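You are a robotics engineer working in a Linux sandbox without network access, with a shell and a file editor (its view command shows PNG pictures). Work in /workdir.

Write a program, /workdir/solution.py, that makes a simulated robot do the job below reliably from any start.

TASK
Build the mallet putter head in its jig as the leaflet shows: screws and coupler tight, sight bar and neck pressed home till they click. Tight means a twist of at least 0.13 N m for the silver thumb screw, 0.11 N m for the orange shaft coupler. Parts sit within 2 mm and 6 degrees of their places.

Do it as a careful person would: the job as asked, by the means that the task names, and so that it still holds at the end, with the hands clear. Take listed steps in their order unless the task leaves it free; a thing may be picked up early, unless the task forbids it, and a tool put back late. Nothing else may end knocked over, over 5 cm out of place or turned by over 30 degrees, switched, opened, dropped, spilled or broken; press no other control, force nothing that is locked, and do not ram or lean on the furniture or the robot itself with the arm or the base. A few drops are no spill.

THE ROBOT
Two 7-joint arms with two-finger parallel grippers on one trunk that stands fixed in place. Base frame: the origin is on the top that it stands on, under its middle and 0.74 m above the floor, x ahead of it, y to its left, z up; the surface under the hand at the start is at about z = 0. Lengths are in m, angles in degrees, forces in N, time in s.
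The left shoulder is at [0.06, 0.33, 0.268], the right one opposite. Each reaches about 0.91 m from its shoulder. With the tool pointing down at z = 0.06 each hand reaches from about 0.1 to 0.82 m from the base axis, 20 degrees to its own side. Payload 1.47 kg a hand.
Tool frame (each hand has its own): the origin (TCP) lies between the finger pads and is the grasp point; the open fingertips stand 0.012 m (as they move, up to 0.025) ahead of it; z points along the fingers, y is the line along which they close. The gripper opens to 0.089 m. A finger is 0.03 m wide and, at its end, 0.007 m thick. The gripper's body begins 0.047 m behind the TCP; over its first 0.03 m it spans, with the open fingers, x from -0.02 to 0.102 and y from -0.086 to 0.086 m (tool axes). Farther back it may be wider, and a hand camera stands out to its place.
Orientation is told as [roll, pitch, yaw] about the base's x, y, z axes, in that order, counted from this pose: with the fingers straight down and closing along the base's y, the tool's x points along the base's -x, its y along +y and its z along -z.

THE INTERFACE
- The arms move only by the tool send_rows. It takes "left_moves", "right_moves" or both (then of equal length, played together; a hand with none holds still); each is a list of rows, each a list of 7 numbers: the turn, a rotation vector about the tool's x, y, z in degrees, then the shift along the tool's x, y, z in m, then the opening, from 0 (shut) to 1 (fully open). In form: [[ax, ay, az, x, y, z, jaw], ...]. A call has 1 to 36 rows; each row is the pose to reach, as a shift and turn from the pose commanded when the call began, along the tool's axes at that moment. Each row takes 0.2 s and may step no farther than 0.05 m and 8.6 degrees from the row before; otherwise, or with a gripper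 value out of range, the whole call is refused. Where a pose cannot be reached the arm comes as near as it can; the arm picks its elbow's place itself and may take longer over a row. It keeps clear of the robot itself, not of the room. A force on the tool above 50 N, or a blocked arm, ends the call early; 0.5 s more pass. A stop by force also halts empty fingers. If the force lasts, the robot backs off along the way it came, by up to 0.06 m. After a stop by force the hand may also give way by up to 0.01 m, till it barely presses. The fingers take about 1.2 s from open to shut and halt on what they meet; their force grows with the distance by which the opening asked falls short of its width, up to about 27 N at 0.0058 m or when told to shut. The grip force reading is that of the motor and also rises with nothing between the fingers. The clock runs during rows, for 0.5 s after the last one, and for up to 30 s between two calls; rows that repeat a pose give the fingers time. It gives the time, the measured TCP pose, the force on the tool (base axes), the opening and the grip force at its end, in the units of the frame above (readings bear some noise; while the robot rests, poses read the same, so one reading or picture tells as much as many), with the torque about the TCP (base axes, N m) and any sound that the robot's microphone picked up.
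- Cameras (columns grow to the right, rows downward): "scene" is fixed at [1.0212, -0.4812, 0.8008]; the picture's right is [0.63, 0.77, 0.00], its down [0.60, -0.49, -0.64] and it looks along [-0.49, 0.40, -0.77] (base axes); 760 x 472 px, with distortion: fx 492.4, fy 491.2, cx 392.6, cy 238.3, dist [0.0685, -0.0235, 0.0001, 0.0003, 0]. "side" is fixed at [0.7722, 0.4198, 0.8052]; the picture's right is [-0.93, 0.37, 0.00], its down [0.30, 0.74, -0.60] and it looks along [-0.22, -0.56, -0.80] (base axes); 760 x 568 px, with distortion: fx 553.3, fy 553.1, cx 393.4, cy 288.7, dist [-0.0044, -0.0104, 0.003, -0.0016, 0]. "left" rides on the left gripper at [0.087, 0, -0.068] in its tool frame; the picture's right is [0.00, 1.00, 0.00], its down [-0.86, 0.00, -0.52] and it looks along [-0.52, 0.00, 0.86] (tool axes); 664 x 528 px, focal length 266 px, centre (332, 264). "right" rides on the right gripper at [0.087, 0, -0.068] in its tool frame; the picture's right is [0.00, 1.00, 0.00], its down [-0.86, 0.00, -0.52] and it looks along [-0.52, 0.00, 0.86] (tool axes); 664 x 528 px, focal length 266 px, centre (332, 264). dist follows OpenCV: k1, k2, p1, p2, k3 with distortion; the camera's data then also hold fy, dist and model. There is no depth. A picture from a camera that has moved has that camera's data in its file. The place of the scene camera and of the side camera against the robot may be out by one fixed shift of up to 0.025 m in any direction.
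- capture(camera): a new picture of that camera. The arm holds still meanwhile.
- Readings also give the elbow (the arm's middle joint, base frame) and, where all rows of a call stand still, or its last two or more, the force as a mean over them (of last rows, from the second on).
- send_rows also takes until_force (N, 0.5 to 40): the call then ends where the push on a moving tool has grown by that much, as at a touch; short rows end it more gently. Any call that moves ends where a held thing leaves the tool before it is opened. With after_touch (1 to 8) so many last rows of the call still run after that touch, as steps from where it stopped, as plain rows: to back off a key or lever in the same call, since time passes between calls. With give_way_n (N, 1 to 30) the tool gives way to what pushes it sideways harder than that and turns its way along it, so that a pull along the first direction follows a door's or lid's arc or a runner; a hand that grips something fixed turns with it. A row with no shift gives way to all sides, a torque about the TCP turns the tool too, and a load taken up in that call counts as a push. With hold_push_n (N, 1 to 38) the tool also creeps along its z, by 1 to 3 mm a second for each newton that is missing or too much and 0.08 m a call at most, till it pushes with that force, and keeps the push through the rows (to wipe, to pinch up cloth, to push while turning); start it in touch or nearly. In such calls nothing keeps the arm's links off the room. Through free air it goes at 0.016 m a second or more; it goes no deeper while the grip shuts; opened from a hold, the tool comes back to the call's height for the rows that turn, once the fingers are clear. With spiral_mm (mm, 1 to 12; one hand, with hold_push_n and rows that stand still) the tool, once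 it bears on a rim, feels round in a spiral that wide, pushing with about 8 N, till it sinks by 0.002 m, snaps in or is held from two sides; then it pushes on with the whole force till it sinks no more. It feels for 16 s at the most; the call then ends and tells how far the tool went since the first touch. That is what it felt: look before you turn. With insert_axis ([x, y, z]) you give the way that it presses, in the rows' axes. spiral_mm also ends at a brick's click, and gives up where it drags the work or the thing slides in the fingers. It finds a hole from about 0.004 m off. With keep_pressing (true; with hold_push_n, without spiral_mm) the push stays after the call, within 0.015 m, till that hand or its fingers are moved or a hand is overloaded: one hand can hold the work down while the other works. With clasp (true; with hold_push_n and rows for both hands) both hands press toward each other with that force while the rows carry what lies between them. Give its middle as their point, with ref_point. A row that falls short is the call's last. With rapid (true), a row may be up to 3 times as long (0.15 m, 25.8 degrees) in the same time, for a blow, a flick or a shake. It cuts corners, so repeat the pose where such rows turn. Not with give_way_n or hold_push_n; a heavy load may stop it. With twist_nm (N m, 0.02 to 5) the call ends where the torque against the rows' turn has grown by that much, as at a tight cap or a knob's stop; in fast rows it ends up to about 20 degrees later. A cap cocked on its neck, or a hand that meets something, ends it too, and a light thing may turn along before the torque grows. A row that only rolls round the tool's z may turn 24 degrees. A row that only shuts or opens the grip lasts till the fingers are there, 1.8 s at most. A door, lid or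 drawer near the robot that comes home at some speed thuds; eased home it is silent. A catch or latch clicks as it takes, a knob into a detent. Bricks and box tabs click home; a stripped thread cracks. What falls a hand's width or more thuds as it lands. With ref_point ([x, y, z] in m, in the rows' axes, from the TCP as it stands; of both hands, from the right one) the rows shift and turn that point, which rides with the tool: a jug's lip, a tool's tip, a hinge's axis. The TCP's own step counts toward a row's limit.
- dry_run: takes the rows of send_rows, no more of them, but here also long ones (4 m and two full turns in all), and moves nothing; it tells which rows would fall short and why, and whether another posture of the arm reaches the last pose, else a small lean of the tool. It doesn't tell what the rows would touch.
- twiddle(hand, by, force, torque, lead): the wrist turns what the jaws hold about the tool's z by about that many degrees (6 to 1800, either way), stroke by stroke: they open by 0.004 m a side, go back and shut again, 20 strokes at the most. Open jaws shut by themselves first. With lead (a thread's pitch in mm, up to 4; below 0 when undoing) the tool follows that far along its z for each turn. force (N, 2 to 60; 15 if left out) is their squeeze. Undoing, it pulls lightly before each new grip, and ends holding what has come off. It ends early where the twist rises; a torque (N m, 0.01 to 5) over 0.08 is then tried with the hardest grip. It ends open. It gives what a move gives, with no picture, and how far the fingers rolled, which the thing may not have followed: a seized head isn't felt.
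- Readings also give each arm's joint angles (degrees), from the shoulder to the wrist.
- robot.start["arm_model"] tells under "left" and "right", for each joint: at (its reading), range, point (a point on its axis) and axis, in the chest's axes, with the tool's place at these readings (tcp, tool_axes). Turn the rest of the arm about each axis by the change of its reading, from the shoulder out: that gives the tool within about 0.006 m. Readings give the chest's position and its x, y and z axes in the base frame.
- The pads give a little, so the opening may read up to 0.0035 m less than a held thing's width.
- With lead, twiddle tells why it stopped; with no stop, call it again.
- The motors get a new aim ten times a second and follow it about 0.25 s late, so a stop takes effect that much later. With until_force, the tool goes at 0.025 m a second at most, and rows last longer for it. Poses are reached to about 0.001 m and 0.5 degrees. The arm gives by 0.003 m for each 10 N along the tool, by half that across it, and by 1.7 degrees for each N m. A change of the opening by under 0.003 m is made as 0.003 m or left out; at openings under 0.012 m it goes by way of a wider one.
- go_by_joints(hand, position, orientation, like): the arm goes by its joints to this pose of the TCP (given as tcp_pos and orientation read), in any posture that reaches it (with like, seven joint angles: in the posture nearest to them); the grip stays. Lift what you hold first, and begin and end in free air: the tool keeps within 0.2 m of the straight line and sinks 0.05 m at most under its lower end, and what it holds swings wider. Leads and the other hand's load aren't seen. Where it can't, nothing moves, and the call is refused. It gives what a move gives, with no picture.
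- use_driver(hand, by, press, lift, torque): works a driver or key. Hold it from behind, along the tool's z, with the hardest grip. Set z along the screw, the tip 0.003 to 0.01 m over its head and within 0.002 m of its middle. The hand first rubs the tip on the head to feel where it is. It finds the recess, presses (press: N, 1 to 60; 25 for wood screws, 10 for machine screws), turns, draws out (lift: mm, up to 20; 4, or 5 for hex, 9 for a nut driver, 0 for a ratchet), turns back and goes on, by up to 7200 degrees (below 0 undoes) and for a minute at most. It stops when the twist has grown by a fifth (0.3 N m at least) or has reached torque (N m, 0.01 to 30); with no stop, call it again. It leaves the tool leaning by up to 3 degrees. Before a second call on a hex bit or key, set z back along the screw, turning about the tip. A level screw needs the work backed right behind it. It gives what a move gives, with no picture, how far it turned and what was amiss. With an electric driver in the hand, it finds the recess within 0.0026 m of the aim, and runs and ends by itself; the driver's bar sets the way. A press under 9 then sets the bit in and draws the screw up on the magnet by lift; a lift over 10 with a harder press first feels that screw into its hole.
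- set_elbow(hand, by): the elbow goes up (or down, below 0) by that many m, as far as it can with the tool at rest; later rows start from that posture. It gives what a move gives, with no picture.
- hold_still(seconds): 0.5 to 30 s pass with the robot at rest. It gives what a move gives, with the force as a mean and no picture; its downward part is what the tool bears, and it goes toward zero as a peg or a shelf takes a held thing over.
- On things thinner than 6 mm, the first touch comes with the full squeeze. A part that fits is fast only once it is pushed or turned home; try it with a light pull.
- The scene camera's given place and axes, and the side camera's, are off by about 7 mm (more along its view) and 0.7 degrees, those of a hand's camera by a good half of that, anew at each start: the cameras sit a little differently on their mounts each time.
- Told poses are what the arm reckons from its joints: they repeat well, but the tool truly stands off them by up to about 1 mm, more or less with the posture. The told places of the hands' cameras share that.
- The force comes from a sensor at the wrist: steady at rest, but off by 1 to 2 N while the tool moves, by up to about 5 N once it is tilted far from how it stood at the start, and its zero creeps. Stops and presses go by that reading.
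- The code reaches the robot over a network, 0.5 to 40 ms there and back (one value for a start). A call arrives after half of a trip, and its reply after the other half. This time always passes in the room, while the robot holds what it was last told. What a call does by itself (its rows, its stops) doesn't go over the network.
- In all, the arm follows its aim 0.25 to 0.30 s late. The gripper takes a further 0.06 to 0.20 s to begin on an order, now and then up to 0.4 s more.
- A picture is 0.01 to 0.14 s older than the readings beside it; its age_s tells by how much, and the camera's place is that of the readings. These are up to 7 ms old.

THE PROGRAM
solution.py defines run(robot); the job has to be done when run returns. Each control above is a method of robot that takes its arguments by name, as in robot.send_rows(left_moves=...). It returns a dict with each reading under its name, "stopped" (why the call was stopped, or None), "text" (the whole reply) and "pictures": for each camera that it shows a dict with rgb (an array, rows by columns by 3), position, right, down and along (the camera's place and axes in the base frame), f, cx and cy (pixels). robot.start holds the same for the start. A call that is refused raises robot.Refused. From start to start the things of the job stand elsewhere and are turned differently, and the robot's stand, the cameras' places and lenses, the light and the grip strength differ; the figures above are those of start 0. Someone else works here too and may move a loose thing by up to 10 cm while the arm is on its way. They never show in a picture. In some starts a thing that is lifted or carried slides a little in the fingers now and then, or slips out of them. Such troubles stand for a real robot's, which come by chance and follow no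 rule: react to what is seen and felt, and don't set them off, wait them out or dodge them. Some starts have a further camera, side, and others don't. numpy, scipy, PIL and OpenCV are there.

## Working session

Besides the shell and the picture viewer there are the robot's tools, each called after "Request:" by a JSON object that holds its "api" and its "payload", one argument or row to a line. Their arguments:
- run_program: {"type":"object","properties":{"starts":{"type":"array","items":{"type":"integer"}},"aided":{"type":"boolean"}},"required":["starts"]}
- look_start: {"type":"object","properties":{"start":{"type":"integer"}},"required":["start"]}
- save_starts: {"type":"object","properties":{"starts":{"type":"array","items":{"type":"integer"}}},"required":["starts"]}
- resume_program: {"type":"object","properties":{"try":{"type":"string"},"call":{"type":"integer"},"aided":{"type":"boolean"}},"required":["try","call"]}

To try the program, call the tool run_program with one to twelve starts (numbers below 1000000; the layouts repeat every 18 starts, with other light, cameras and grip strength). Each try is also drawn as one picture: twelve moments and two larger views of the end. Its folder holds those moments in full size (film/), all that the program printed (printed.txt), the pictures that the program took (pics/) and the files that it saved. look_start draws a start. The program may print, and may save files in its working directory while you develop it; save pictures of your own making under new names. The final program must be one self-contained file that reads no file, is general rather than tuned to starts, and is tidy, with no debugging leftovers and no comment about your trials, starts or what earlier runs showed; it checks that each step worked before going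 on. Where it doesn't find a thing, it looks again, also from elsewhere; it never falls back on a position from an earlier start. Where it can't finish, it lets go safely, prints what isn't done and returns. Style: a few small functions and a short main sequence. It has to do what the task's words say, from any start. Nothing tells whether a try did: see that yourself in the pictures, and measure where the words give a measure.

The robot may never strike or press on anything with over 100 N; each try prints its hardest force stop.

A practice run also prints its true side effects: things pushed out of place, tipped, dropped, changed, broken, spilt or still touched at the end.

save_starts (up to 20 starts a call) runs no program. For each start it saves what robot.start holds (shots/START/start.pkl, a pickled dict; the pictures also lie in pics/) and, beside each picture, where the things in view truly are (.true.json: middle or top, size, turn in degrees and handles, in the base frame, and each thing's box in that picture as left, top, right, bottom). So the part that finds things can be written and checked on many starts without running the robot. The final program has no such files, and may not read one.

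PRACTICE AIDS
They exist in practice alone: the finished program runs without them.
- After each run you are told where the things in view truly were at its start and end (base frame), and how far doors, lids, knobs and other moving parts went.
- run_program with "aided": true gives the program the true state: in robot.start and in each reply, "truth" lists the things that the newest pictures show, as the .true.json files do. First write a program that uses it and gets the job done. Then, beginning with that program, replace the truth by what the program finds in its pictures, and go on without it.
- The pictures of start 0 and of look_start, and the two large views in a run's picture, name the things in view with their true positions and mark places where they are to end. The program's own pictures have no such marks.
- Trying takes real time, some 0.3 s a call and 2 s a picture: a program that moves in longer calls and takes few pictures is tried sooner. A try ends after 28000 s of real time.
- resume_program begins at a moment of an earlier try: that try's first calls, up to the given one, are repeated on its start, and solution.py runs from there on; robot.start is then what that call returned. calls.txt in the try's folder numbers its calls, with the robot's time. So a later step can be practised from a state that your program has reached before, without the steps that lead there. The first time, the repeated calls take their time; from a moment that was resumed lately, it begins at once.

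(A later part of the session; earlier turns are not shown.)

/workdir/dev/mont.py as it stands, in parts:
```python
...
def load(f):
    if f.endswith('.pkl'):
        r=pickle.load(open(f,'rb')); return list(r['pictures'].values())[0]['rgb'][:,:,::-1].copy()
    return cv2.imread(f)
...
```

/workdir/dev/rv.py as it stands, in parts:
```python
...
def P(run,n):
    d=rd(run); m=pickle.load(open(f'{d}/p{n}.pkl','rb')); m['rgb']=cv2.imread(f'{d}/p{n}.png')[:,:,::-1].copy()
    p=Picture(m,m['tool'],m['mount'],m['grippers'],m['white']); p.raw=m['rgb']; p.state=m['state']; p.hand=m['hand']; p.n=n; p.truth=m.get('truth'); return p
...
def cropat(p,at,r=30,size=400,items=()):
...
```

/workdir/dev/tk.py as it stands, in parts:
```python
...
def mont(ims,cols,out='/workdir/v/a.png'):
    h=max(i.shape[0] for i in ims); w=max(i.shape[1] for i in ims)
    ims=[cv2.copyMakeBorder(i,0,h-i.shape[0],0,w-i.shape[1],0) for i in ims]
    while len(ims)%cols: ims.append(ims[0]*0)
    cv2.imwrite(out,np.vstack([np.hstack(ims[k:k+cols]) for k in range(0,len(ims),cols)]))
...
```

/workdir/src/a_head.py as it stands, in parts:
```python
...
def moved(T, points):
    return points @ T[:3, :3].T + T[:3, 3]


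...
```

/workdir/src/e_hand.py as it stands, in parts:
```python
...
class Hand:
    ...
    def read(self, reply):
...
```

```bash
cd /workdir; awk '/CHECKPOINT lined up coupler/{f=1} f' runs/011_start3/log.txt | cut -c1-260 | head -12; cat runs/011_start2/printed.txt; tail -5 runs/011_start2/calls.txt | cut -c1-300
```

```text
[478] CHECKPOINT lined up coupler real 2114 cpu 72
  479 t=1090.5 send_rows r {'until_force': 4} p=[573.1  83.1 130.5] o=[   0.9    0.8 -134.4] F=[0.  1.3 0.7] M=[-0.13, -0.02, -0.03] w=17.7/27.7 
  480 t=1092.7 send_rows r {'hold_push_n': 3} p=[573.2  83.3 130.4] o=[   0.9    0.8 -134.4] F=[-0.6  0.6  3.2] M=[-0.07, 0.02, -0.02] w=17.7/27.4 
  481 t=1112.0 twiddle r {'by': 360, 'force': 15, 'torque': 0.165, 'lead': 0.8} p=[573.5  83.9 130.6] o=[-1.  -0.5 45.3] F=[0.4 0.9 0.1] M=[-0.15, 0.08, -0.03] w=28.1/0.1 fingers rolled: 360.0 strokes: 3 
  482 t=1117.4 send_rows r  p=[572.9  84.1 129.7] o=[   0.9    0.6 -134.5] F=[0.1 0.7 0.1] M=[-0.11, 0.04, -0.02] w=28.1/0.0 
  483 t=1159.0 twiddle r {'by': 720, 'force': 15, 'torque': 0.165, 'lead': 0.8} p=[571.   85.2 129.3] o=[-1.2 -0.4 45.4] F=[0.2 1.  0.2] M=[-0.14, 0.06, -0.02] w=28.1/0.0 fingers rolled: 720.0 strokes: 5 
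  484 t=1164.4 send_rows r  p=[572.7  83.3 129.8] o=[   0.7    0.9 -134.6] F=[0.5 1.  0.2] M=[-0.15, 0.1, -0.02] w=28.1/0.1 
  485 t=1215.1 twiddle r {'by': 720, 'force': 15, 'torque': 0.165, 'lead': 0.8} p=[573.1  82.6 130.9] o=[   1.    1. -135.] F=[0.1 0.9 0.2] M=[-0.14, 0.05, -0.02] w=28.1/0.1 fingers rolled: 720.0 strokes: 6 
  486 t=1216.1 send_rows r  p=[572.6  83.6 129.6] o=[   1.     0.5 -134.5] F=[-0.1  0.7  0.5] M=[-0.11, 0.03, -0.01] w=28.1/0.0 
  487 t=1266.9 twiddle r {'by': 720, 'force': 15, 'torque': 0.165, 'lead': 0.8} p=[573.4  83.8 129.8] o=[   1.     0.3 -135.2] F=[0.5 1.2 0.2] M=[-0.17, 0.11, -0.02] w=27.5/0.1 fingers rolled: 720.0 strokes: 6 
  488 t=1267.9 send_rows r  p=[572.5  83.1 129.9] o=[   1.     0.8 -134.7] F=[0.3 1.1 0.1] M=[-0.15, 0.08, -0.01] w=27.5/0.1 
  489 t=1318.6 twiddle r {'by': 720, 'force': 15, 'torque': 0.165, 'lead': 0.8} p=[572.7  83.  130.2] o=[   0.7    1.1 -134.9] F=[0.  0.7 0.2] M=[-0.11, 0.05, -0.02] w=28.1/0.0 fingers rolled: 720.0 strokes: 6 
FAILED the thumb screw did not get tight
FAILED the coupler did not get tight
523 1525.9 s send_rows
524 1527.2 s send_rows
525 1528.2 s send_rows
526 1529.1 s send_rows
527 1533.3 s send_rows
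```

```bash
cd /workdir; ls runs/002_start0 runs/002_start0/pics runs/003_start0 v | head -120; cat shots/0/pics/000_scene.true.json | python3 -c "
import json,sys
for t in json.load(sys.stdin)['things']: print(t)" | cut -c1-420
```

```text
runs/002_start0:
a0.pkl
calls.txt
film
film.png
j0.pkl
j1.pkl
j2.pkl
j3.pkl
l0.pkl
l1.pkl
l2.pkl
l3.pkl
l4.pkl
l5.pkl
pics
printed.txt
solution.py

runs/002_start0/pics:
000_left.json
000_left.png
000_right.json
000_right.png
000_scene.json
000_scene.png
000_side.json
000_side.png
005_right.json
005_right.png
007_right.json
007_right.png
010_right.json
010_right.png
012_right.json
012_right.png
014_right.json
014_right.png
016_right.json
016_right.png
018_right.json
018_right.png
022_right.json
022_right.png
024_right.json
024_right.png
027_right.json
027_right.png
029_right.json
029_right.png

runs/003_start0:
bar180.pkl
bar90.pkl
calls.txt
coup160.pkl
coup70.pkl
crown120.pkl
crown30.pkl
damp100.pkl
damp180.pkl
fer270.pkl
film
film.png
gold180.pkl
ins0.pkl
ins180.pkl
ins90.pkl
l0.pkl
l1.pkl
l2.pkl
l3.pkl
l4.pkl
l5.pkl
neck0.pkl
neck180.pkl
neck90.pkl
pics
printed.txt
screw130.pkl
screw40.pkl
solution.py

v:
a.png
all0.png
all1.png
b.png
c.png
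{'name': 'gold putter weight', 'centre': [0.637, -0.423, 0.017], 'size': [0.016, 0.016, 0.016], 'yaw': -144.0, 'tilt': 0, 'foot_top_z': [0.009, 0.025], 'box': [257, 370, 268, 383]}
{'name': 'gold putter weight', 'centre': [0.597, -0.428, 0.017], 'size': [0.016, 0.016, 0.016], 'yaw': -12.0, 'tilt': 0, 'foot_top_z': [0.009, 0.025], 'box': [242, 355, 254, 367]}
{'name': 'blue putter weight', 'centre': [0.572, -0.28, 0.017], 'size': [0.016, 0.016, 0.016], 'yaw': 167.0, 'tilt': 0, 'foot_top_z': [0.009, 0.025], 'box': [308, 300, 317, 311]}
{'name': 'blue putter weight', 'centre': [0.535, -0.424, 0.017], 'size': [0.016, 0.016, 0.016], 'yaw': -112.0, 'tilt': 0, 'foot_top_z': [0.009, 0.025], 'box': [228, 329, 239, 341]}
{'name': 'white face insert', 'centre': [0.617, -0.274, 0.017], 'size': [0.058, 0.008, 0.016], 'yaw': 91.0, 'tilt': 0, 'foot_top_z': [0.009, 0.025], 'box': [314, 307, 342, 330]}
{'name': 'red damper strip', 'centre': [0.499, -0.451, 0.017], 'size': [0.058, 0.005, 0.016], 'yaw': -82.0, 'tilt': 0, 'foot_top_z': [0.009, 0.025], 'box': [193, 316, 226, 343]}
{'name': 'green crown plate', 'centre': [0.492, -0.19, 0.02], 'size': [0.108, 0.086, 0.013], 'yaw': 31.0, 'tilt': 13, 'foot_top_z': [-0.002, 0.042], 'box': [296, 240, 353, 273]}
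{'name': 'black ferrule', 'centre': [0.486, 0.22, 0.018], 'size': [0.015, 0.015, 0.018], 'yaw': -176.0, 'tilt': 0, 'foot_top_z': [0.009, 0.027], 'box': [467, 164, 472, 174]}
{'name': 'silver thumb screw', 'centre': [0.624, 0.211, 0.019], 'size': [0.019, 0.019, 0.027], 'yaw': 130.0, 'tilt': 97, 'foot_top_z': [0.008, 0.031], 'box': [505, 195, 515, 206]}
{'name': 'silver thumb screw', 'centre': [0.532, 0.067, 0.019], 'size': [0.019, 0.019, 0.027], 'yaw': 38.0, 'tilt': 97, 'foot_top_z': [0.008, 0.031], 'box': [428, 205, 441, 214]}
{'name': 'white sight bar', 'centre': [0.576, 0.14, 0.015], 'size': [0.018, 0.05, 0.012], 'yaw': -86.0, 'tilt': 0, 'foot_top_z': [0.009, 0.021], 'box': [461, 197, 483, 215]}
{'name': 'gray putter neck', 'centre': [0.517, 0.165, 0.05], 'size': [0.015, 0.026, 0.079], 'yaw': 90.0, 'tilt': 0, 'foot_top_z': [0.011, 0.09], 'box': [456, 162, 469, 185]}
{'name': 'orange shaft coupler', 'centre': [0.671, 0.238, 0.009], 'size': [0.019, 0.019, 0.034], 'yaw': 160.0, 'tilt': 90, 'foot_top_z': [-0.004, 0.021], 'box': [524, 207, 541, 218]}
{'name': 'putter leaflet', 'centre': [0.245, -0.021, 0.133], 'size': [0.42, 0.193, 0.265], 'yaw': 103.0, 'tilt': 0, 'foot_top_z': [0.0, 0.265], 'box': [224, 16, 411, 233]}
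{'name': 'putter weight board', 'centre': [0.561, -0.32, 0.008], 'size': [0.27, 0.17, 0.016], 'yaw': 91.0, 'tilt': 0, 'foot_top_z': [0.0, 0.016], 'box': [203, 267, 377, 396]}
{'name': 'putter neck board', 'centre': [0.55, 0.165, 0.012], 'size': [0.2, 0.15, 0.024], 'yaw': 90.0, 'tilt': 0, 'foot_top_z': [0.0, 0.024], 'box': [417, 161, 525, 239]}
```

```bash
cd /workdir; cat > /tmp/a.py <<'E'
exec(open('/workdir/dev/tk.py').read())
ims=[cv2.imread(f)  for f in sorted(glob.glob('runs/002_start0/pics/0[012]*_right.png'))[1:7]]
mont(ims,3)
E
python3 /tmp/a.py
```

```text
(no output)
```

View /workdir/v/a.png

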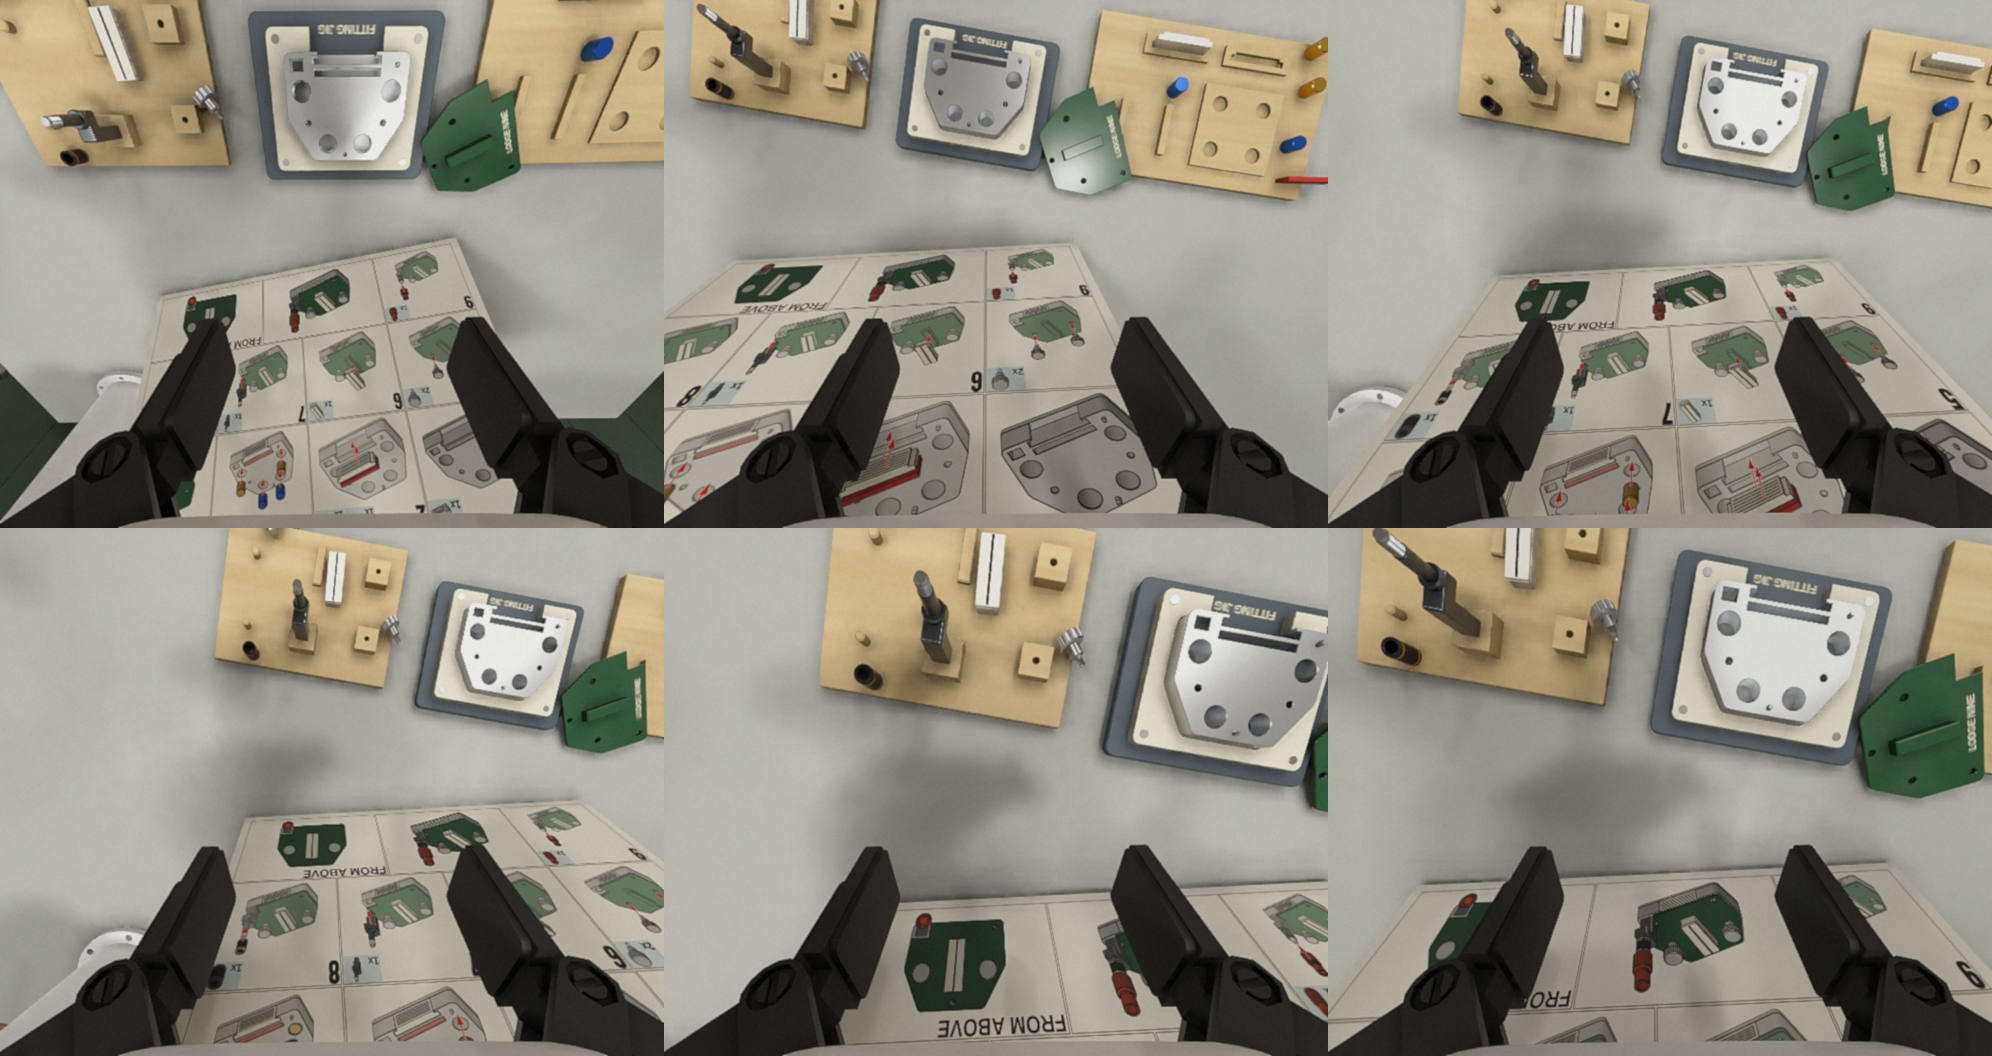

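```bash
cd /workdir; cat > /tmp/a.py <<'E'
exec(open('/workdir/dev/tk.py').read())
fs=sorted(glob.glob('runs/002_start0/pics/0[012]*_right.png'))
I=[cv2.imread(f) for f in fs]
def cr(im,x,y,r): return cv2.resize(cv2.getRectSubPix(im,(2*r,2*r),(x,y)),(480,480),interpolation=cv2.INTER_CUBIC)[::-1,::-1].copy()
ims=[cr(I[6],340,410,70),cr(I[5],460,460,60),cr(I[2],365,270,35),cr(I[1],415,275,35)]
ims+=[cv2.resize(i,(480,382)) for i in I[7:11]]
mont(ims,4)
exec(open('/workdir/dev/rv.py').read())
ims=[]
for r,ns in (('011_start2',(475,477,479,487,489,491,500,502)),):
    for n in ns:
        p=P(r,n); at=(430,450,9) if n<480 else (535,60,180) if n<495 else moved(p.tool,np.array([0,0,30.]))
        ims.append(cropat(p,at,35,480))
mont(ims,4,'/workdir/v/b.png')
E
python3 /tmp/a.py
```

```text
(no output)
```

View /workdir/v/a.png

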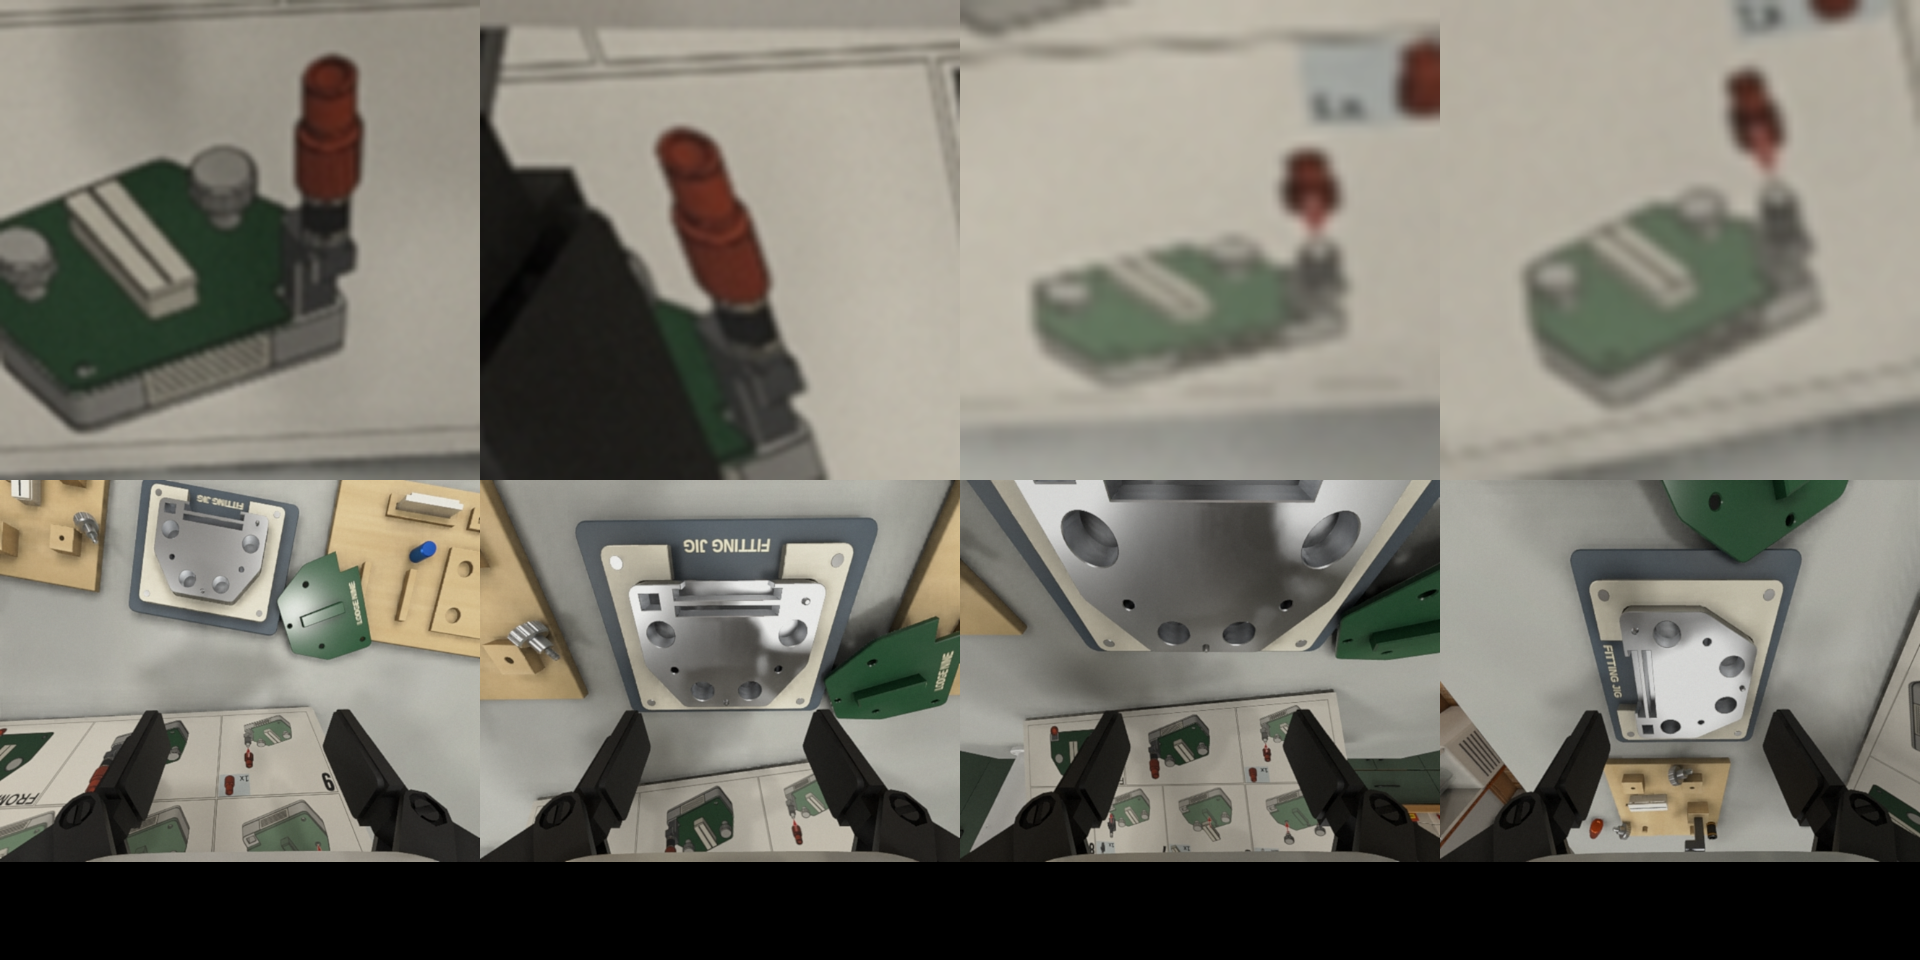

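View /workdir/v/b.png

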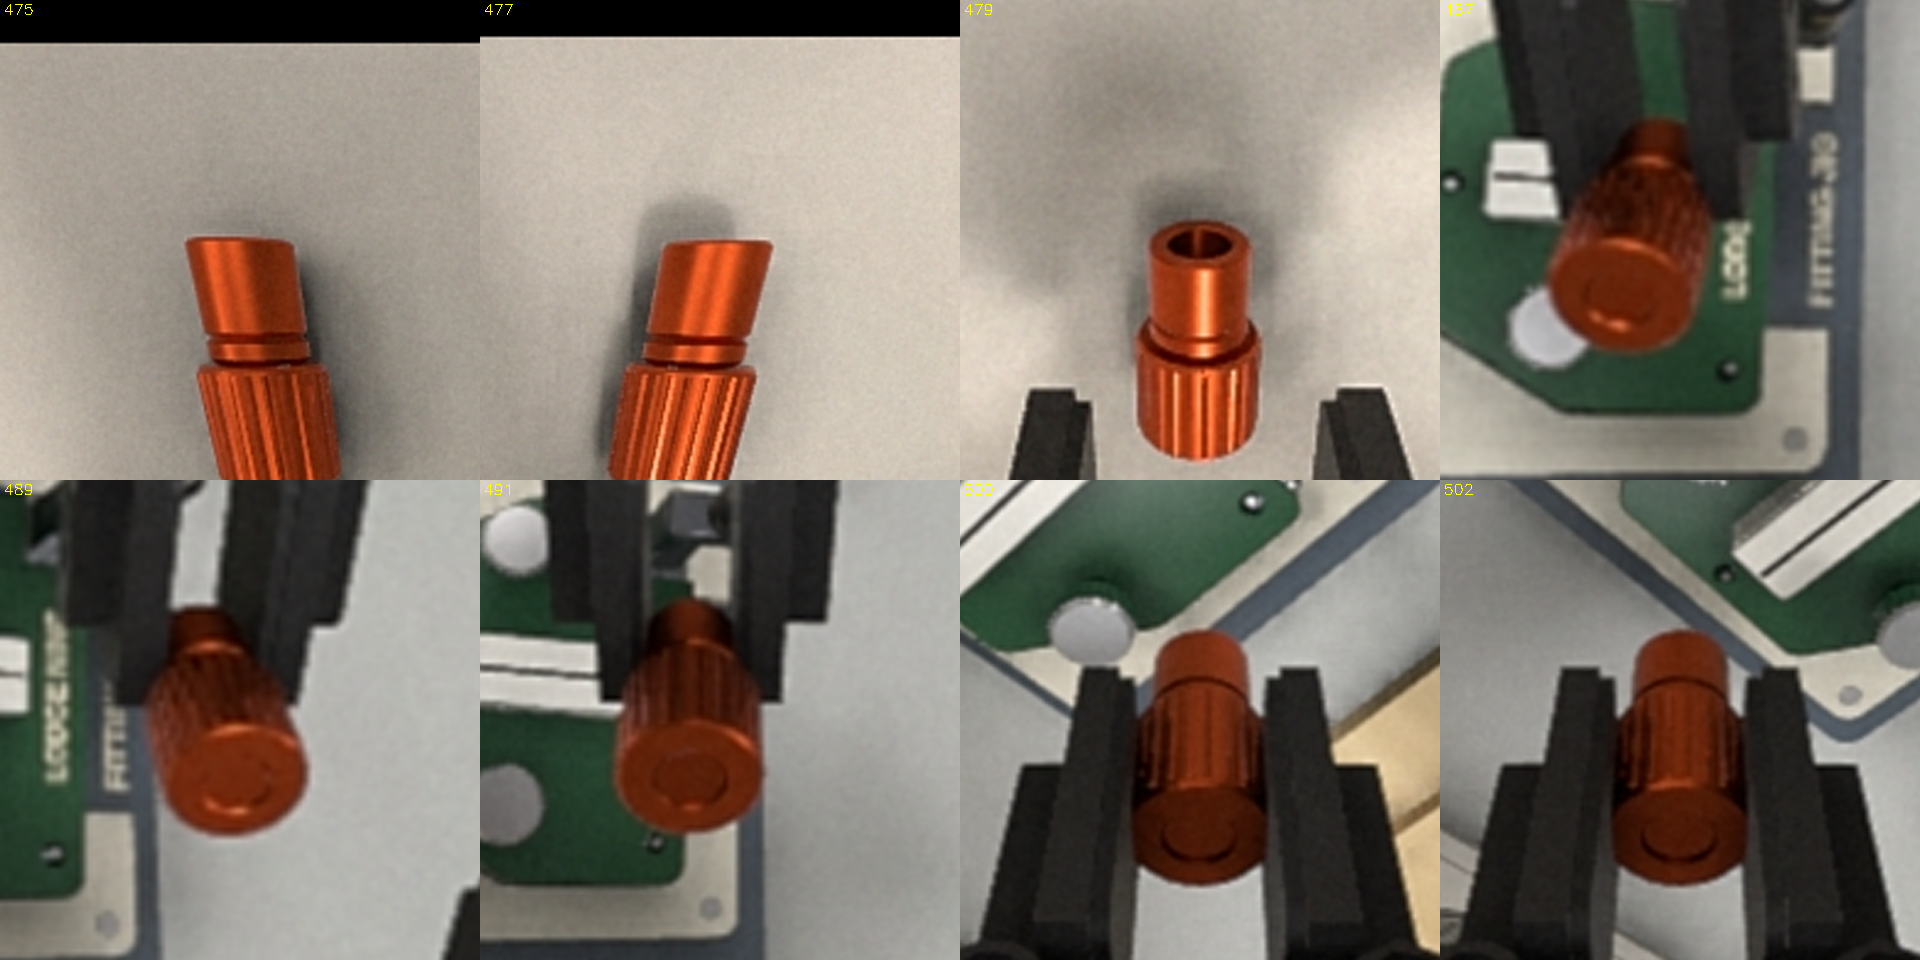

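```bash
cd /workdir; f(){ grep -B$2 -A$3 "$4" runs/011_start$1/log.txt | cut -c1-400; echo; }; f 0 14 0 'FAILED the fingers'; f 5 7 1 'FAILED the right'; f 12 7 1 'FAILED the right'; f 12 22 1 'FAILED the crown'
```

```text
  418 t=828.8 send_rows l  p=[583.  -17.3 134. ] o=[  -0.4    0.6 -179.4] F=[-0.4  0.3 -0.2] M=[-0.05, -0.06, -0.01] w=22.8/0.1 
[419] check ferrule 0.33 [ 0.5  0.4 -0.1] [-0.5 -0.1 -0.1]
[419] CHECKPOINT placed ferrule real 1688 cpu 62
[419] grip coupler 5.6 w14.2+8 tilt90 at[-20.8   0.   -2. ] final=False -> w19+8 tilt0 at[ 0.   0.  42.8] final=True
  420 t=833.0 send_rows l  p=[688.4 156.   63.6] o=[   0.1   -0.3 -110.2] F=[-0.3  0.2  0.2] M=[-0.04, -0.05, -0.01] w=22.8/0.0 
  422 t=835.0 send_rows l  p=[605.2 187.6  62.7] o=[   0.    -0.3 -110.2] F=[-0.6  0.7  0.2] M=[-0.1, -0.11, -0.01] w=22.8/0.0 
  424 t=836.3 send_rows l  p=[670.5 237.7  63.9] o=[   0.2    0.2 -110.6] F=[-0.5  0.3  0.4] M=[-0.04, -0.08, -0.01] w=22.8/0.0 
[425] locate coupler 0.88 [676.5 253.8   9. ] tilt 90.4 yaw 95.5 moved [-0.3 -0.   0.5]
[425] grip coupler 5.6 w14.2+8 tilt90 at[-20.8   0.   -2. ] final=False -> w19+8 tilt0 at[ 0.   0.  42.8] final=True
  426 t=839.0 send_rows l  p=[676.8 255.6  55.2] o=[  -0.2    0.3 -110.2] F=[-0.6 -0.2  0.3] M=[0.04, -0.09, -0.02] w=22.8/0.0 
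  427 t=840.8 send_rows l {'until_force': 5} p=[677.1 255.3  30.4] o=[  -0.3    0.3 -110.2] F=[-0.3  0.4  0.3] M=[-0.05, -0.04, -0.01] w=22.8/0.0 
  428 t=842.1 send_rows l  p=[677.1 255.4  30.4] o=[  -0.3    0.3 -110.2] F=[-0.3  0.3  0.3] M=[-0.04, -0.05, 0.0] w=0.0/21.7 
  429 t=843.5 send_rows l  p=[677.1 255.4  30.4] o=[  -0.3    0.3 -110.2] F=[-0.5  0.3  0.5] M=[-0.04, -0.07, -0.01] w=21.9/0.0 
  430 t=844.4 send_rows l  p=[676.5 255.2  59.8] o=[  -0.3    0.3 -110.2] F=[-0.3  0.2  0.5] M=[-0.03, -0.04, -0.02] w=21.9/0.1 
[430] FAILED the fingers missed the coupler

[91] grip damper 0.4 w5+8 tilt0 at[ 0.   0.  33.4] final=True -> None
  92 t=134.5 send_rows r  p=[ 540.8 -115.    67.4] o=[  1.   -0.2 -90.5] F=[ 0.2 -0.1  0.2] M=[0.02, 0.03, 0.01] w=12.7/0.0 
  93 t=136.3 send_rows r {'until_force': 5} p=[ 541.8 -115.5   41.9] o=[  1.   -0.1 -90.6] F=[0.3 0.1 0.2] M=[-0.02, 0.05, 0.01] w=12.7/0.2 
  94 t=137.9 send_rows r  p=[ 541.8 -115.5   42. ] o=[  1.   -0.1 -90.6] F=[0.4 0.  0.1] M=[-0.01, 0.05, 0.0] w=5.3/26.4 
  95 t=139.2 send_rows r  p=[ 541.6 -115.4   61.9] o=[  1.   -0.1 -90.6] F=[ 0.2  0.1 -0.1] M=[-0.02, 0.04, 0.01] w=5.3/26.7 
[95] CHECKPOINT picked damper real 263 cpu 39
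  96 t=140.9 send_rows r  p=[542.9 -47.7  80.6] o=[  1.1  -0.1 -90.3] F=[ 0.1  0.3 -0.1] M=[-0.04, 0.01, 0.0] w=0.0/23.2 stopped in row 4 (right hand): the held thing left the tool; the commanded pose is now the measured one 
[96] FAILED the right hand did not get where it was to go
  97 t=141.8 send_rows l  p=[500.6 510.9 260.9] o=[ -0.1  -0.3 -90. ] F=[ 0.1  0.4 -0.3] M=[-0.05, 0.02, 0.01] w=88.7/0.1 
--
  499 t=1113.1 send_rows r {'until_force': 5} p=[493.4  92.5 198.4] o=[ 20.8  42.5 -75.5] F=[0.2 0.6 0.8] M=[-0.15, 0.03, 0.03] w=26.7/0.0 
  500 t=1114.7 send_rows r  p=[493.3  92.5 198.4] o=[ 20.7  42.5 -75.5] F=[0.  0.5 0.7] M=[-0.13, 0.06, 0.12] w=17.7/27.8 
  501 t=1116.1 send_rows l  p=[498.2 139.7 182.9] o=[  20.8  -42.9 -104.5] F=[-1.3  0.2  0.1] M=[0.02, -0.12, 0.16] w=22.0/0.0 
  502 t=1117.4 send_rows l  p=[491.2 168.1 210.5] o=[  20.8  -42.8 -104.6] F=[-1.3  0.5  0. ] M=[-0.01, -0.13, 0.16] w=22.0/0.0 
  503 t=1118.6 send_rows l  p=[482.5 203.9 244.4] o=[  20.9  -42.8 -104.6] F=[-1.5  0.2  0.2] M=[0.03, -0.14, 0.18] w=22.0/0.1 
  504 t=1120.8 send_rows l  p=[500.3 509.6 228.2] o=[ -0.1  -0.3 -90.1] F=[-1.3  0.3  0.4] M=[-0.04, -0.21, 0.02] w=22.0/0.0 
  505 t=1124.0 send_rows r  p=[505.1 111.  152.7] o=[  -0.8    4.4 -130.3] F=[0.1 0.6 0.8] M=[-0.09, 0.02, 0.02] w=17.7/28.0 right hand out of reach, approached as far as the arm can: row 13 (row 13: joint 1 at its end (1 is at the shoulder); short by 0.005 m and 7.0 degrees) 
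[505] FAILED the right hand did not get where it was to go
  506 t=1125.0 send_rows l  p=[500.8 509.1 258.8] o=[  0.   -0.3 -90.1] F=[-1.3  0.3 -0.2] M=[-0.04, -0.19, 0.01] w=22.0/0.1 

[201] grip gold weight 6.2 w16+8 tilt90 at[20.8  0.  25.5] final=False -> w16+8 tilt0 at[ 0.   0.  33.8] final=True
  202 t=323.0 send_rows r  p=[ 672.1 -186.9   54. ] o=[ -1.2  -1.3 179.5] F=[ 0.  -0.1 -0.6] M=[0.01, 0.01, 0.0] w=24.7/0.1 
  203 t=324.7 send_rows r {'until_force': 5} p=[ 671.5 -185.9   29.7] o=[ -1.2  -1.2 179.5] F=[ 0.  -0.1 -0.2] M=[0.01, 0.01, 0.01] w=24.7/0.0 
  204 t=326.3 send_rows r  p=[ 671.4 -185.9   29.4] o=[ -1.2  -1.2 179.5] F=[ 0.  -0.2 -0.3] M=[0.02, 0.01, 0.0] w=16.1/28.3 
  205 t=327.5 send_rows r  p=[ 671.4 -185.9   49.5] o=[ -1.2  -1.2 179.5] F=[ 0.2 -0.2 -0.5] M=[0.02, 0.03, 0.0] w=16.1/28.3 
[205] CHECKPOINT picked gold weight real 610 cpu 65
  206 t=329.6 send_rows r  p=[ 632.1 -123.1  106.9] o=[-10.1  -9.5 153.5] F=[ 0.  -0.2 -0.3] M=[0.03, 0.02, 0.0] w=0.0/22.7 stopped in row 8 (right hand): the held thing left the tool; the commanded pose is now the measured one 
[206] FAILED the right hand did not get where it was to go
  207 t=330.6 send_rows l  p=[499.3 409.6 261.2] o=[  0.4   0.  -89.9] F=[-0.1  0.6 -0.4] M=[-0.1, 0.0, -0.01] w=23.9/0.0 

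  238 t=366.5 send_rows r  p=[432.  -67.9  75.3] o=[  0.   -0.1 122.2] F=[ 0.3 -0.1 -0.4] M=[0.01, 0.05, 0.0] w=23.9/0.0 
  240 t=368.1 send_rows r  p=[508.5 -20.5  91.2] o=[ -0.1  -0.1 121.7] F=[ 0.2 -0.1 -0.1] M=[0.01, 0.02, 0.01] w=23.9/0.1 
  242 t=369.8 send_rows r  p=[ 506.3 -103.9  104.9] o=[ -0.2   0.  121.7] F=[ 0.2  0.1 -0.2] M=[-0.01, 0.04, 0.0] w=23.9/0.0 
[243] locate crown 0.57 [ 505.4 -101.5   14.2] tilt 3.4 yaw 121.5 moved [ 0.2 -0.2  0.1]
[243] grip crown 0.1 w12+8 tilt0 at[-4.   0.  31.2] final=True -> None
  244 t=372.9 send_rows r  p=[ 507.4 -101.8   70.5] o=[  1.7   3.2 121.4] F=[ 0.3 -0.2 -0.1] M=[0.02, 0.05, 0.0] w=20.0/0.0 
  245 t=374.6 send_rows r {'until_force': 5} p=[ 507.5 -103.    45.6] o=[  1.7   3.2 121.4] F=[ 0.1  0.  -0.3] M=[-0.01, 0.03, 0.01] w=20.0/0.0 
  246 t=376.0 send_rows r  p=[ 507.3 -102.8   45.6] o=[  1.7   3.  121.4] F=[ 0.2  0.2 -0.1] M=[0.03, 0.03, 0.0] w=12.0/27.9 
  247 t=377.4 send_rows r  p=[ 508.  -102.9   65.7] o=[  1.8   3.  121.4] F=[ 0.2 -0.2 -1.2] M=[0.01, 0.02, 0.0] w=12.0/27.9 
[247] CHECKPOINT picked crown real 690 cpu 68
  248 t=385.9 send_rows r  p=[586.5  80.1  78.9] o=[-0.1 -0.2  0.2] F=[ 0.2 -0.1 -1. ] M=[0.02, 0.04, 0.0] w=12.0/27.9 
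  249 t=387.5 send_rows r  p=[584.7  80.1  76. ] o=[-0.1 -0.2  0.2] F=[ 0.   0.  -0.9] M=[0.0, 0.01, 0.0] w=12.0/28.6 
  251 t=389.9 send_rows r  p=[587.    0.6 111.1] o=[-0.7 -0.1  0.2] F=[ 0.2 -0.1 -1. ] M=[0.02, 0.03, 0.0] w=12.0/27.5 
  253 t=392.3 send_rows r  p=[526.6  39.9  79.5] o=[-0.4  0.   0.1] F=[ 0.2 -0.1 -0.8] M=[0.01, 0.04, 0.0] w=12.0/28.0 
[254] refine in line_up share 0.43 n=2684 moved [-0.3  0.6 -0.2] [ 0.2  0.  -0.1] [529.7  40.4   0.1] tilt 0.1 yaw 0.0
[254] refine in held share 0.43 n=1155 moved [-0.3  0.2  2.8] [ 0.3  0.7 -0.3] [-3.9  0.2 34.1] tilt 179.3 yaw 179.7
  255 t=393.9 send_rows r  p=[526.3  40.9  71.2] o=[-0.1 -0.2  0.1] F=[ 0.2  0.2 -0.9] M=[-0.04, 0.04, 0.0] w=12.0/27.7 
[255] tool [525.9  40.5  62.4] short 0
[255] CHECKPOINT lined up crown real 722 cpu 68
  256 t=394.9 send_rows r {'until_force': 4} p=[526.8  40.5  68.9] o=[ 0.  -0.3  0.2] F=[ 0.2  0.  -0.2] M=[-0.01, 0.03, 0.0] w=0.0/23.0 stopped in row 2 (right hand): the held thing left the tool; the commanded pose is now the measured one 
  257 t=412.1 send_rows r {'hold_push_n': 8, 'spiral_mm': 4, 'insert_axis': [0.005235963831419701, -1.6940658945086007e-21, 0.9999862922474267]} p=[530.   45.1  68.5] o=[ 0.3 -0.4  0.1] F=[-1.4  1.1  7.5] M=[0.01, 0.19, -0.02] w=0.0/23.0 the right tool went since the first touch: [0.0025, 0.0042, -0.0001] 
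  258 t=413.1 send_rows r  p=[525.4  38.3  70.3] o=[-0.3  0.   0. ] F=[ 0.3  0.  -0.3] M=[-0.02, 0.05, 0.0] w=0.0/22.8 
[258] FAILED the crown did not go in
  259 t=414.0 send_rows l  p=[499.7 410.2 260.4] o=[ -0.1   0.  -89.9] F=[-0.3  0.7 -0.2] M=[-0.12, -0.05, 0.01] w=23.7/0.0 
```

```bash
cd /workdir; for s in 0 2 3 5 12; do echo == $s; grep -h 'refine in held\|check \|refine in hand_over\|CHECKPOINT lined' runs/011_start$s/log.txt | sed -E 's/refine in //; s/ tilt .*//; s/\] \[[^]]*\]$/]/; s/CHECKPOINT lined up //; s/ real .*//; s/share //; s/moved //' | awk '{ if ($2=="check") print; else printf "%s | ", $0}' | sed -E 's/\[[0-9]+\] //g; s/ +/ /g' | cut -c1-220; done
```

```text
== 0
held 0.49 n=327 [-0.4 0.3 0.6] [-0.1 -0.4 -0. ] | face insert | check face insert 0.83 [ 0.4 -0.3 -0.2]
held 0.57 n=216 [-0.1 0.1 -0.9] [ 0. 0.8 -0.6] | damper | check damper 0.60 [-0. 0.4 0.4]
held 0.55 n=243 [-0.4 0. 0.6] [-0.1 -2.2 0. ] | blue weight | check blue weight 0.56 [ 0. -0.4 2.1]
held 0.56 n=243 [-0.3 0.1 0.5] [-0.1 -0.9 -0. ] | blue weight | check blue weight 0.54 [ 0.2 0.2 -0.4]
held 0.59 n=246 [-0.6 0. 0.6] [-0.5 4.7 0. ] | gold weight | check gold weight 0.66 [0.6 0.2 2.3]
held 0.59 n=243 [-0.6 0.1 0.6] [-0.2 3.2 0. ] | gold weight | check gold weight 0.66 [0.6 0.1 2.4]
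held 0.53 n=1281 [-0.4 0.1 0.4] [-0. -0.1 -0.1] | crown | check crown 0.69 [-0.1 0.4 -0.1]
hand_over 0.49 n=375 [-0.4 -0.3 0.7] [-2. -0.8 -1.4] | held 0.52 n=339 [-0.8 -0.1 0.8] [ 0.6 -0. -0. ] | thumb screw | check thumb screw 0.55 [-0.9 -0. 1. ]
hand_over 0.49 n=400 [ 0.5 -0.3 0.9] [-0.1 -0.1 -0.1] | held 0.49 n=333 [-0.3 0. 0.6] [ 0.1 0.1 -0. ] | thumb screw | held 0.68 n=429 [ 0.1 0. -0. ] [ 0.1 -0.4 0.2] | sight bar | check sight bar 0.59 [0.4 0.1 0.9]
held 0.42 n=918 [-0.1 0. -0.9] [ 0.1 -1.1 0.1] | neck | check neck 0.37 [ 0.8 -0.1 0. ]
held 0.51 n=480 [-0.4 0.1 0.4] [-0.4 -4.1 0. ] | ferrule | check ferrule 0.33 [ 0.5 0.4 -0.1]
== 2
held 0.60 n=336 [ 0.1 -0.1 -0.6] [ 0.2 0.2 -0.2] | face insert | check face insert 0.80 [ 0.2 -0.1 -0.1]
held 0.68 n=222 [ 0.5 -0. -1. ] [ 0.1 0.1 -0.7] | damper | check damper 0.62 [ 0.4 -0.7 -0.5]
held 0.62 n=264 [-1. 0. 2.8] [-0. 2. 0.] | blue weight | check blue weight 0.58 [ 0.5 -0.3 2.6]
held 0.61 n=252 [-0.1 -0.1 -0. ] [-0.1 -3.7 0. ] | blue weight | check blue weight 0.60 [-0.2 -0.3 2.8]
held 0.59 n=243 [-0.4 -0.1 0.7] [0.1 1.4 0. ] | gold weight | check gold weight 0.58 [0.2 0.4 0.9]
held 0.58 n=249 [-0.7 0. 1. ] [-0.4 1.5 0. ] | gold weight | check gold weight 0.70 [ 0.5 -0.5 2.3]
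held 0.52 n=1290 [-0.5 0. 0.2] [-0.1 -0. -0.1] | crown | check crown 0.69 [ 0.3 -0.5 -0.4]
hand_over 0.44 n=380 [-0.1 0.2 0. ] [-2.5 -0.2 0.1] | held 0.55 n=333 [-1.2 0. 0.7] [ 0.1 -0.3 -0. ] | thumb screw | hand_over 0.45 n=408 [ 0.4 -0.7 -0.2] [ 0.9 0.2 -0.1] | held 0.49 n=333 [-0.5 -0. 0.7] [ 0.3 -0.5 0. ] 
held 0.66 n=483 [ 0.2 -0.2 0.9] [ 0. 0.5 -0.2] | sight bar | check sight bar 0.57 [-0.2 0.3 0.7]
held 0.44 n=903 [ 0.3 -0.2 -1. ] [ 0.9 -1.8 -0.4] | neck | check neck 0.41 [ 1.1 -0. 0.1]
held 0.52 n=486 [-0.4 -0.1 0.9] [-0.4 1.1 0. ] | ferrule | check ferrule 0.40 [-0.1 0.2 -0.7]
hand_over 0.52 n=447 [ 0.2 0.2 -0.9] [0.6 0.4 0.7] | held 0.62 n=351 [-0.8 -0. -0. ] [-0.2 1.5 -0. ] | coupler | 
== 3
held 0.57 n=318 [ 0.2 -0. -0.1] [ 0.6 -0.1 -0.6] | face insert | check face insert 0.73 [-0.4 0.1 -0.3]
held 0.56 n=240 [ 0.2 0.1 -0. ] [ 0.3 0.5 -0.4] | damper | check damper 0.46 [-0.6 -0.3 0.8]
held 0.61 n=252 [-0.8 0. 1.4] [-0.1 2.2 0. ] | blue weight | check blue weight 0.59 [0.1 0.4 2.1]
held 0.56 n=258 [-1.1 0.2 1.5] [-0.3 2.8 0. ] | blue weight | check blue weight 0.64 [0.1 0. 2.3]
held 0.63 n=249 [-0.6 0. 1.3] [-0.4 2.2 0. ] | gold weight | check gold weight 0.66 [0.7 0.1 2.6]
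held 0.66 n=252 [-0.7 -0. 1.1] [ 0.1 2.3 -0. ] | gold weight | check gold weight 0.67 [ 0.8 -0.2 2.7]
held 0.59 n=1251 [ 0.2 0.4 -0.1] [0.7 0.1 0.1] | crown | check crown 0.63 [-0.3 0.5 0.1]
hand_over 0.51 n=404 [-0.6 -1. -1.1] [0.5 0.9 0.8] | held 0.58 n=330 [-0.7 0. 0.9] [ 0.4 -0.1 -0. ] | thumb screw | hand_over 0.53 n=373 [0.4 0.2 0.6] [-2.1 -0.6 -1.2] | held 0.54 n=312 [-0.5 -0. 0.8] [ 0.4 0. -0. ] | th
held 0.45 n=912 [ 0.4 -0. -0.7] [ 0. -2.1 -0.3] | neck | check neck 0.36 [ 1.3 -0.7 -0.8]
held 0.50 n=369 [ 0.3 0.1 -0.1] [ 0.3 -0.8 -0. ] | ferrule | check ferrule 0.36 [ 0.2 -0.4 0.2]
hand_over 0.61 n=466 [-0.3 -1. -0.4] [-2. -0. 0.6] | held 0.63 n=339 [-0.6 0.1 -0. ] [-0.1 -1.7 0. ] | coupler | 
== 5
held 0.51 n=339 [ 0.4 -0.2 0. ] [ 0.5 -1.2 -0.3] | face insert | check face insert 0.76 [ 0.5 -0.6 0.1]
hand_over 0.66 n=297 [0.6 0.3 0.3] [ 1.1 0.1 -0.4] | held 0.51 n=240 [-0.5 0. -0.1] [-0.1 -0.4 -0. ] | blue weight | check blue weight 0.55 [ 0.2 -0.2 1.6]
held 0.63 n=249 [-0.4 0. 0.3] [-0.3 -6.3 0. ] | blue weight | check blue weight 0.70 [ 0.2 -0.2 -0.6]
held 0.62 n=249 [-0.7 -0. 1.2] [0. 1.9 0. ] | gold weight | check gold weight 0.71 [ 0.5 -0.1 3. ]
held 0.70 n=240 [-0.5 -0.1 0. ] [ 0.3 1.2 -0. ] | gold weight | check gold weight 0.59 [ 0.5 -0.2 2.6]
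held 0.63 n=1209 [-0.8 0.4 0.2] [ 0.8 0.3 -0. ] | crown | check crown 0.64 [ 0.2 0.4 -0.2]
hand_over 0.48 n=393 [-1. -0.1 -1.3] [1. 0.3 0.2] | held 0.46 n=336 [0.1 0. 0.4] [-0.3 1.9 0. ] | thumb screw | hand_over 0.48 n=407 [ 0.3 -0.1 0.2] [-0.6 0.8 1. ] | held 0.44 n=312 [-0.2 0.1 1.9] [-0.2 4.3 0. ] | thumb 
held 0.49 n=876 [ 0.9 0.1 -1.7] [-0.3 -1.6 0. ] | neck | check neck 0.40 [-0.1 0.5 -2.2]
hand_over 0.50 n=493 [-0.3 -0.6 -1.3] [-0.1 0.5 0.5] | held 0.48 n=363 [-0.1 -0. -1.5] [-0.2 -2.8 -0. ] | ferrule | check ferrule 0.35 [0.2 0.4 0.4]
hand_over 0.61 n=444 [-0.3 -0.8 -0.5] [-0.5 0. -0. ] | 
== 12
held 0.50 n=339 [ 0.6 0.1 -0.8] [0.1 0.2 0. ] | face insert | check face insert 0.87 [ 0.9 -0.1 -0.1]
hand_over 0.52 n=401 [ 0.1 0.6 -0.2] [-0.9 0.2 0.3] | held 0.56 n=204 [ 0.6 -0.1 -0.5] [ 0.3 0.3 -0.8] | damper | check damper 0.48 [-0.6 -0.4 1.5]
held 0.56 n=246 [ 0. -0.1 -0. ] [ 0.1 -3.5 0. ] | blue weight | check blue weight 0.56 [ 0.3 -0.2 2.5]
hand_over 0.45 n=302 [-0.7 0.6 1. ] [-0. -0.2 0.2] | held 0.44 n=243 [-0.9 0. 1. ] [ 0.1 0.5 -0. ] | blue weight | check blue weight 0.60 [ 0. -0.1 2.5]
held 0.55 n=240 [-0. -0.1 -0.6] [ 0.2 -5.1 -0. ] | gold weight | check gold weight 0.64 [ 0.1 -0.4 3.3]
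held 0.43 n=1155 [-0.3 0.2 2.8] [ 0.3 0.7 -0.3] | crown | 
```

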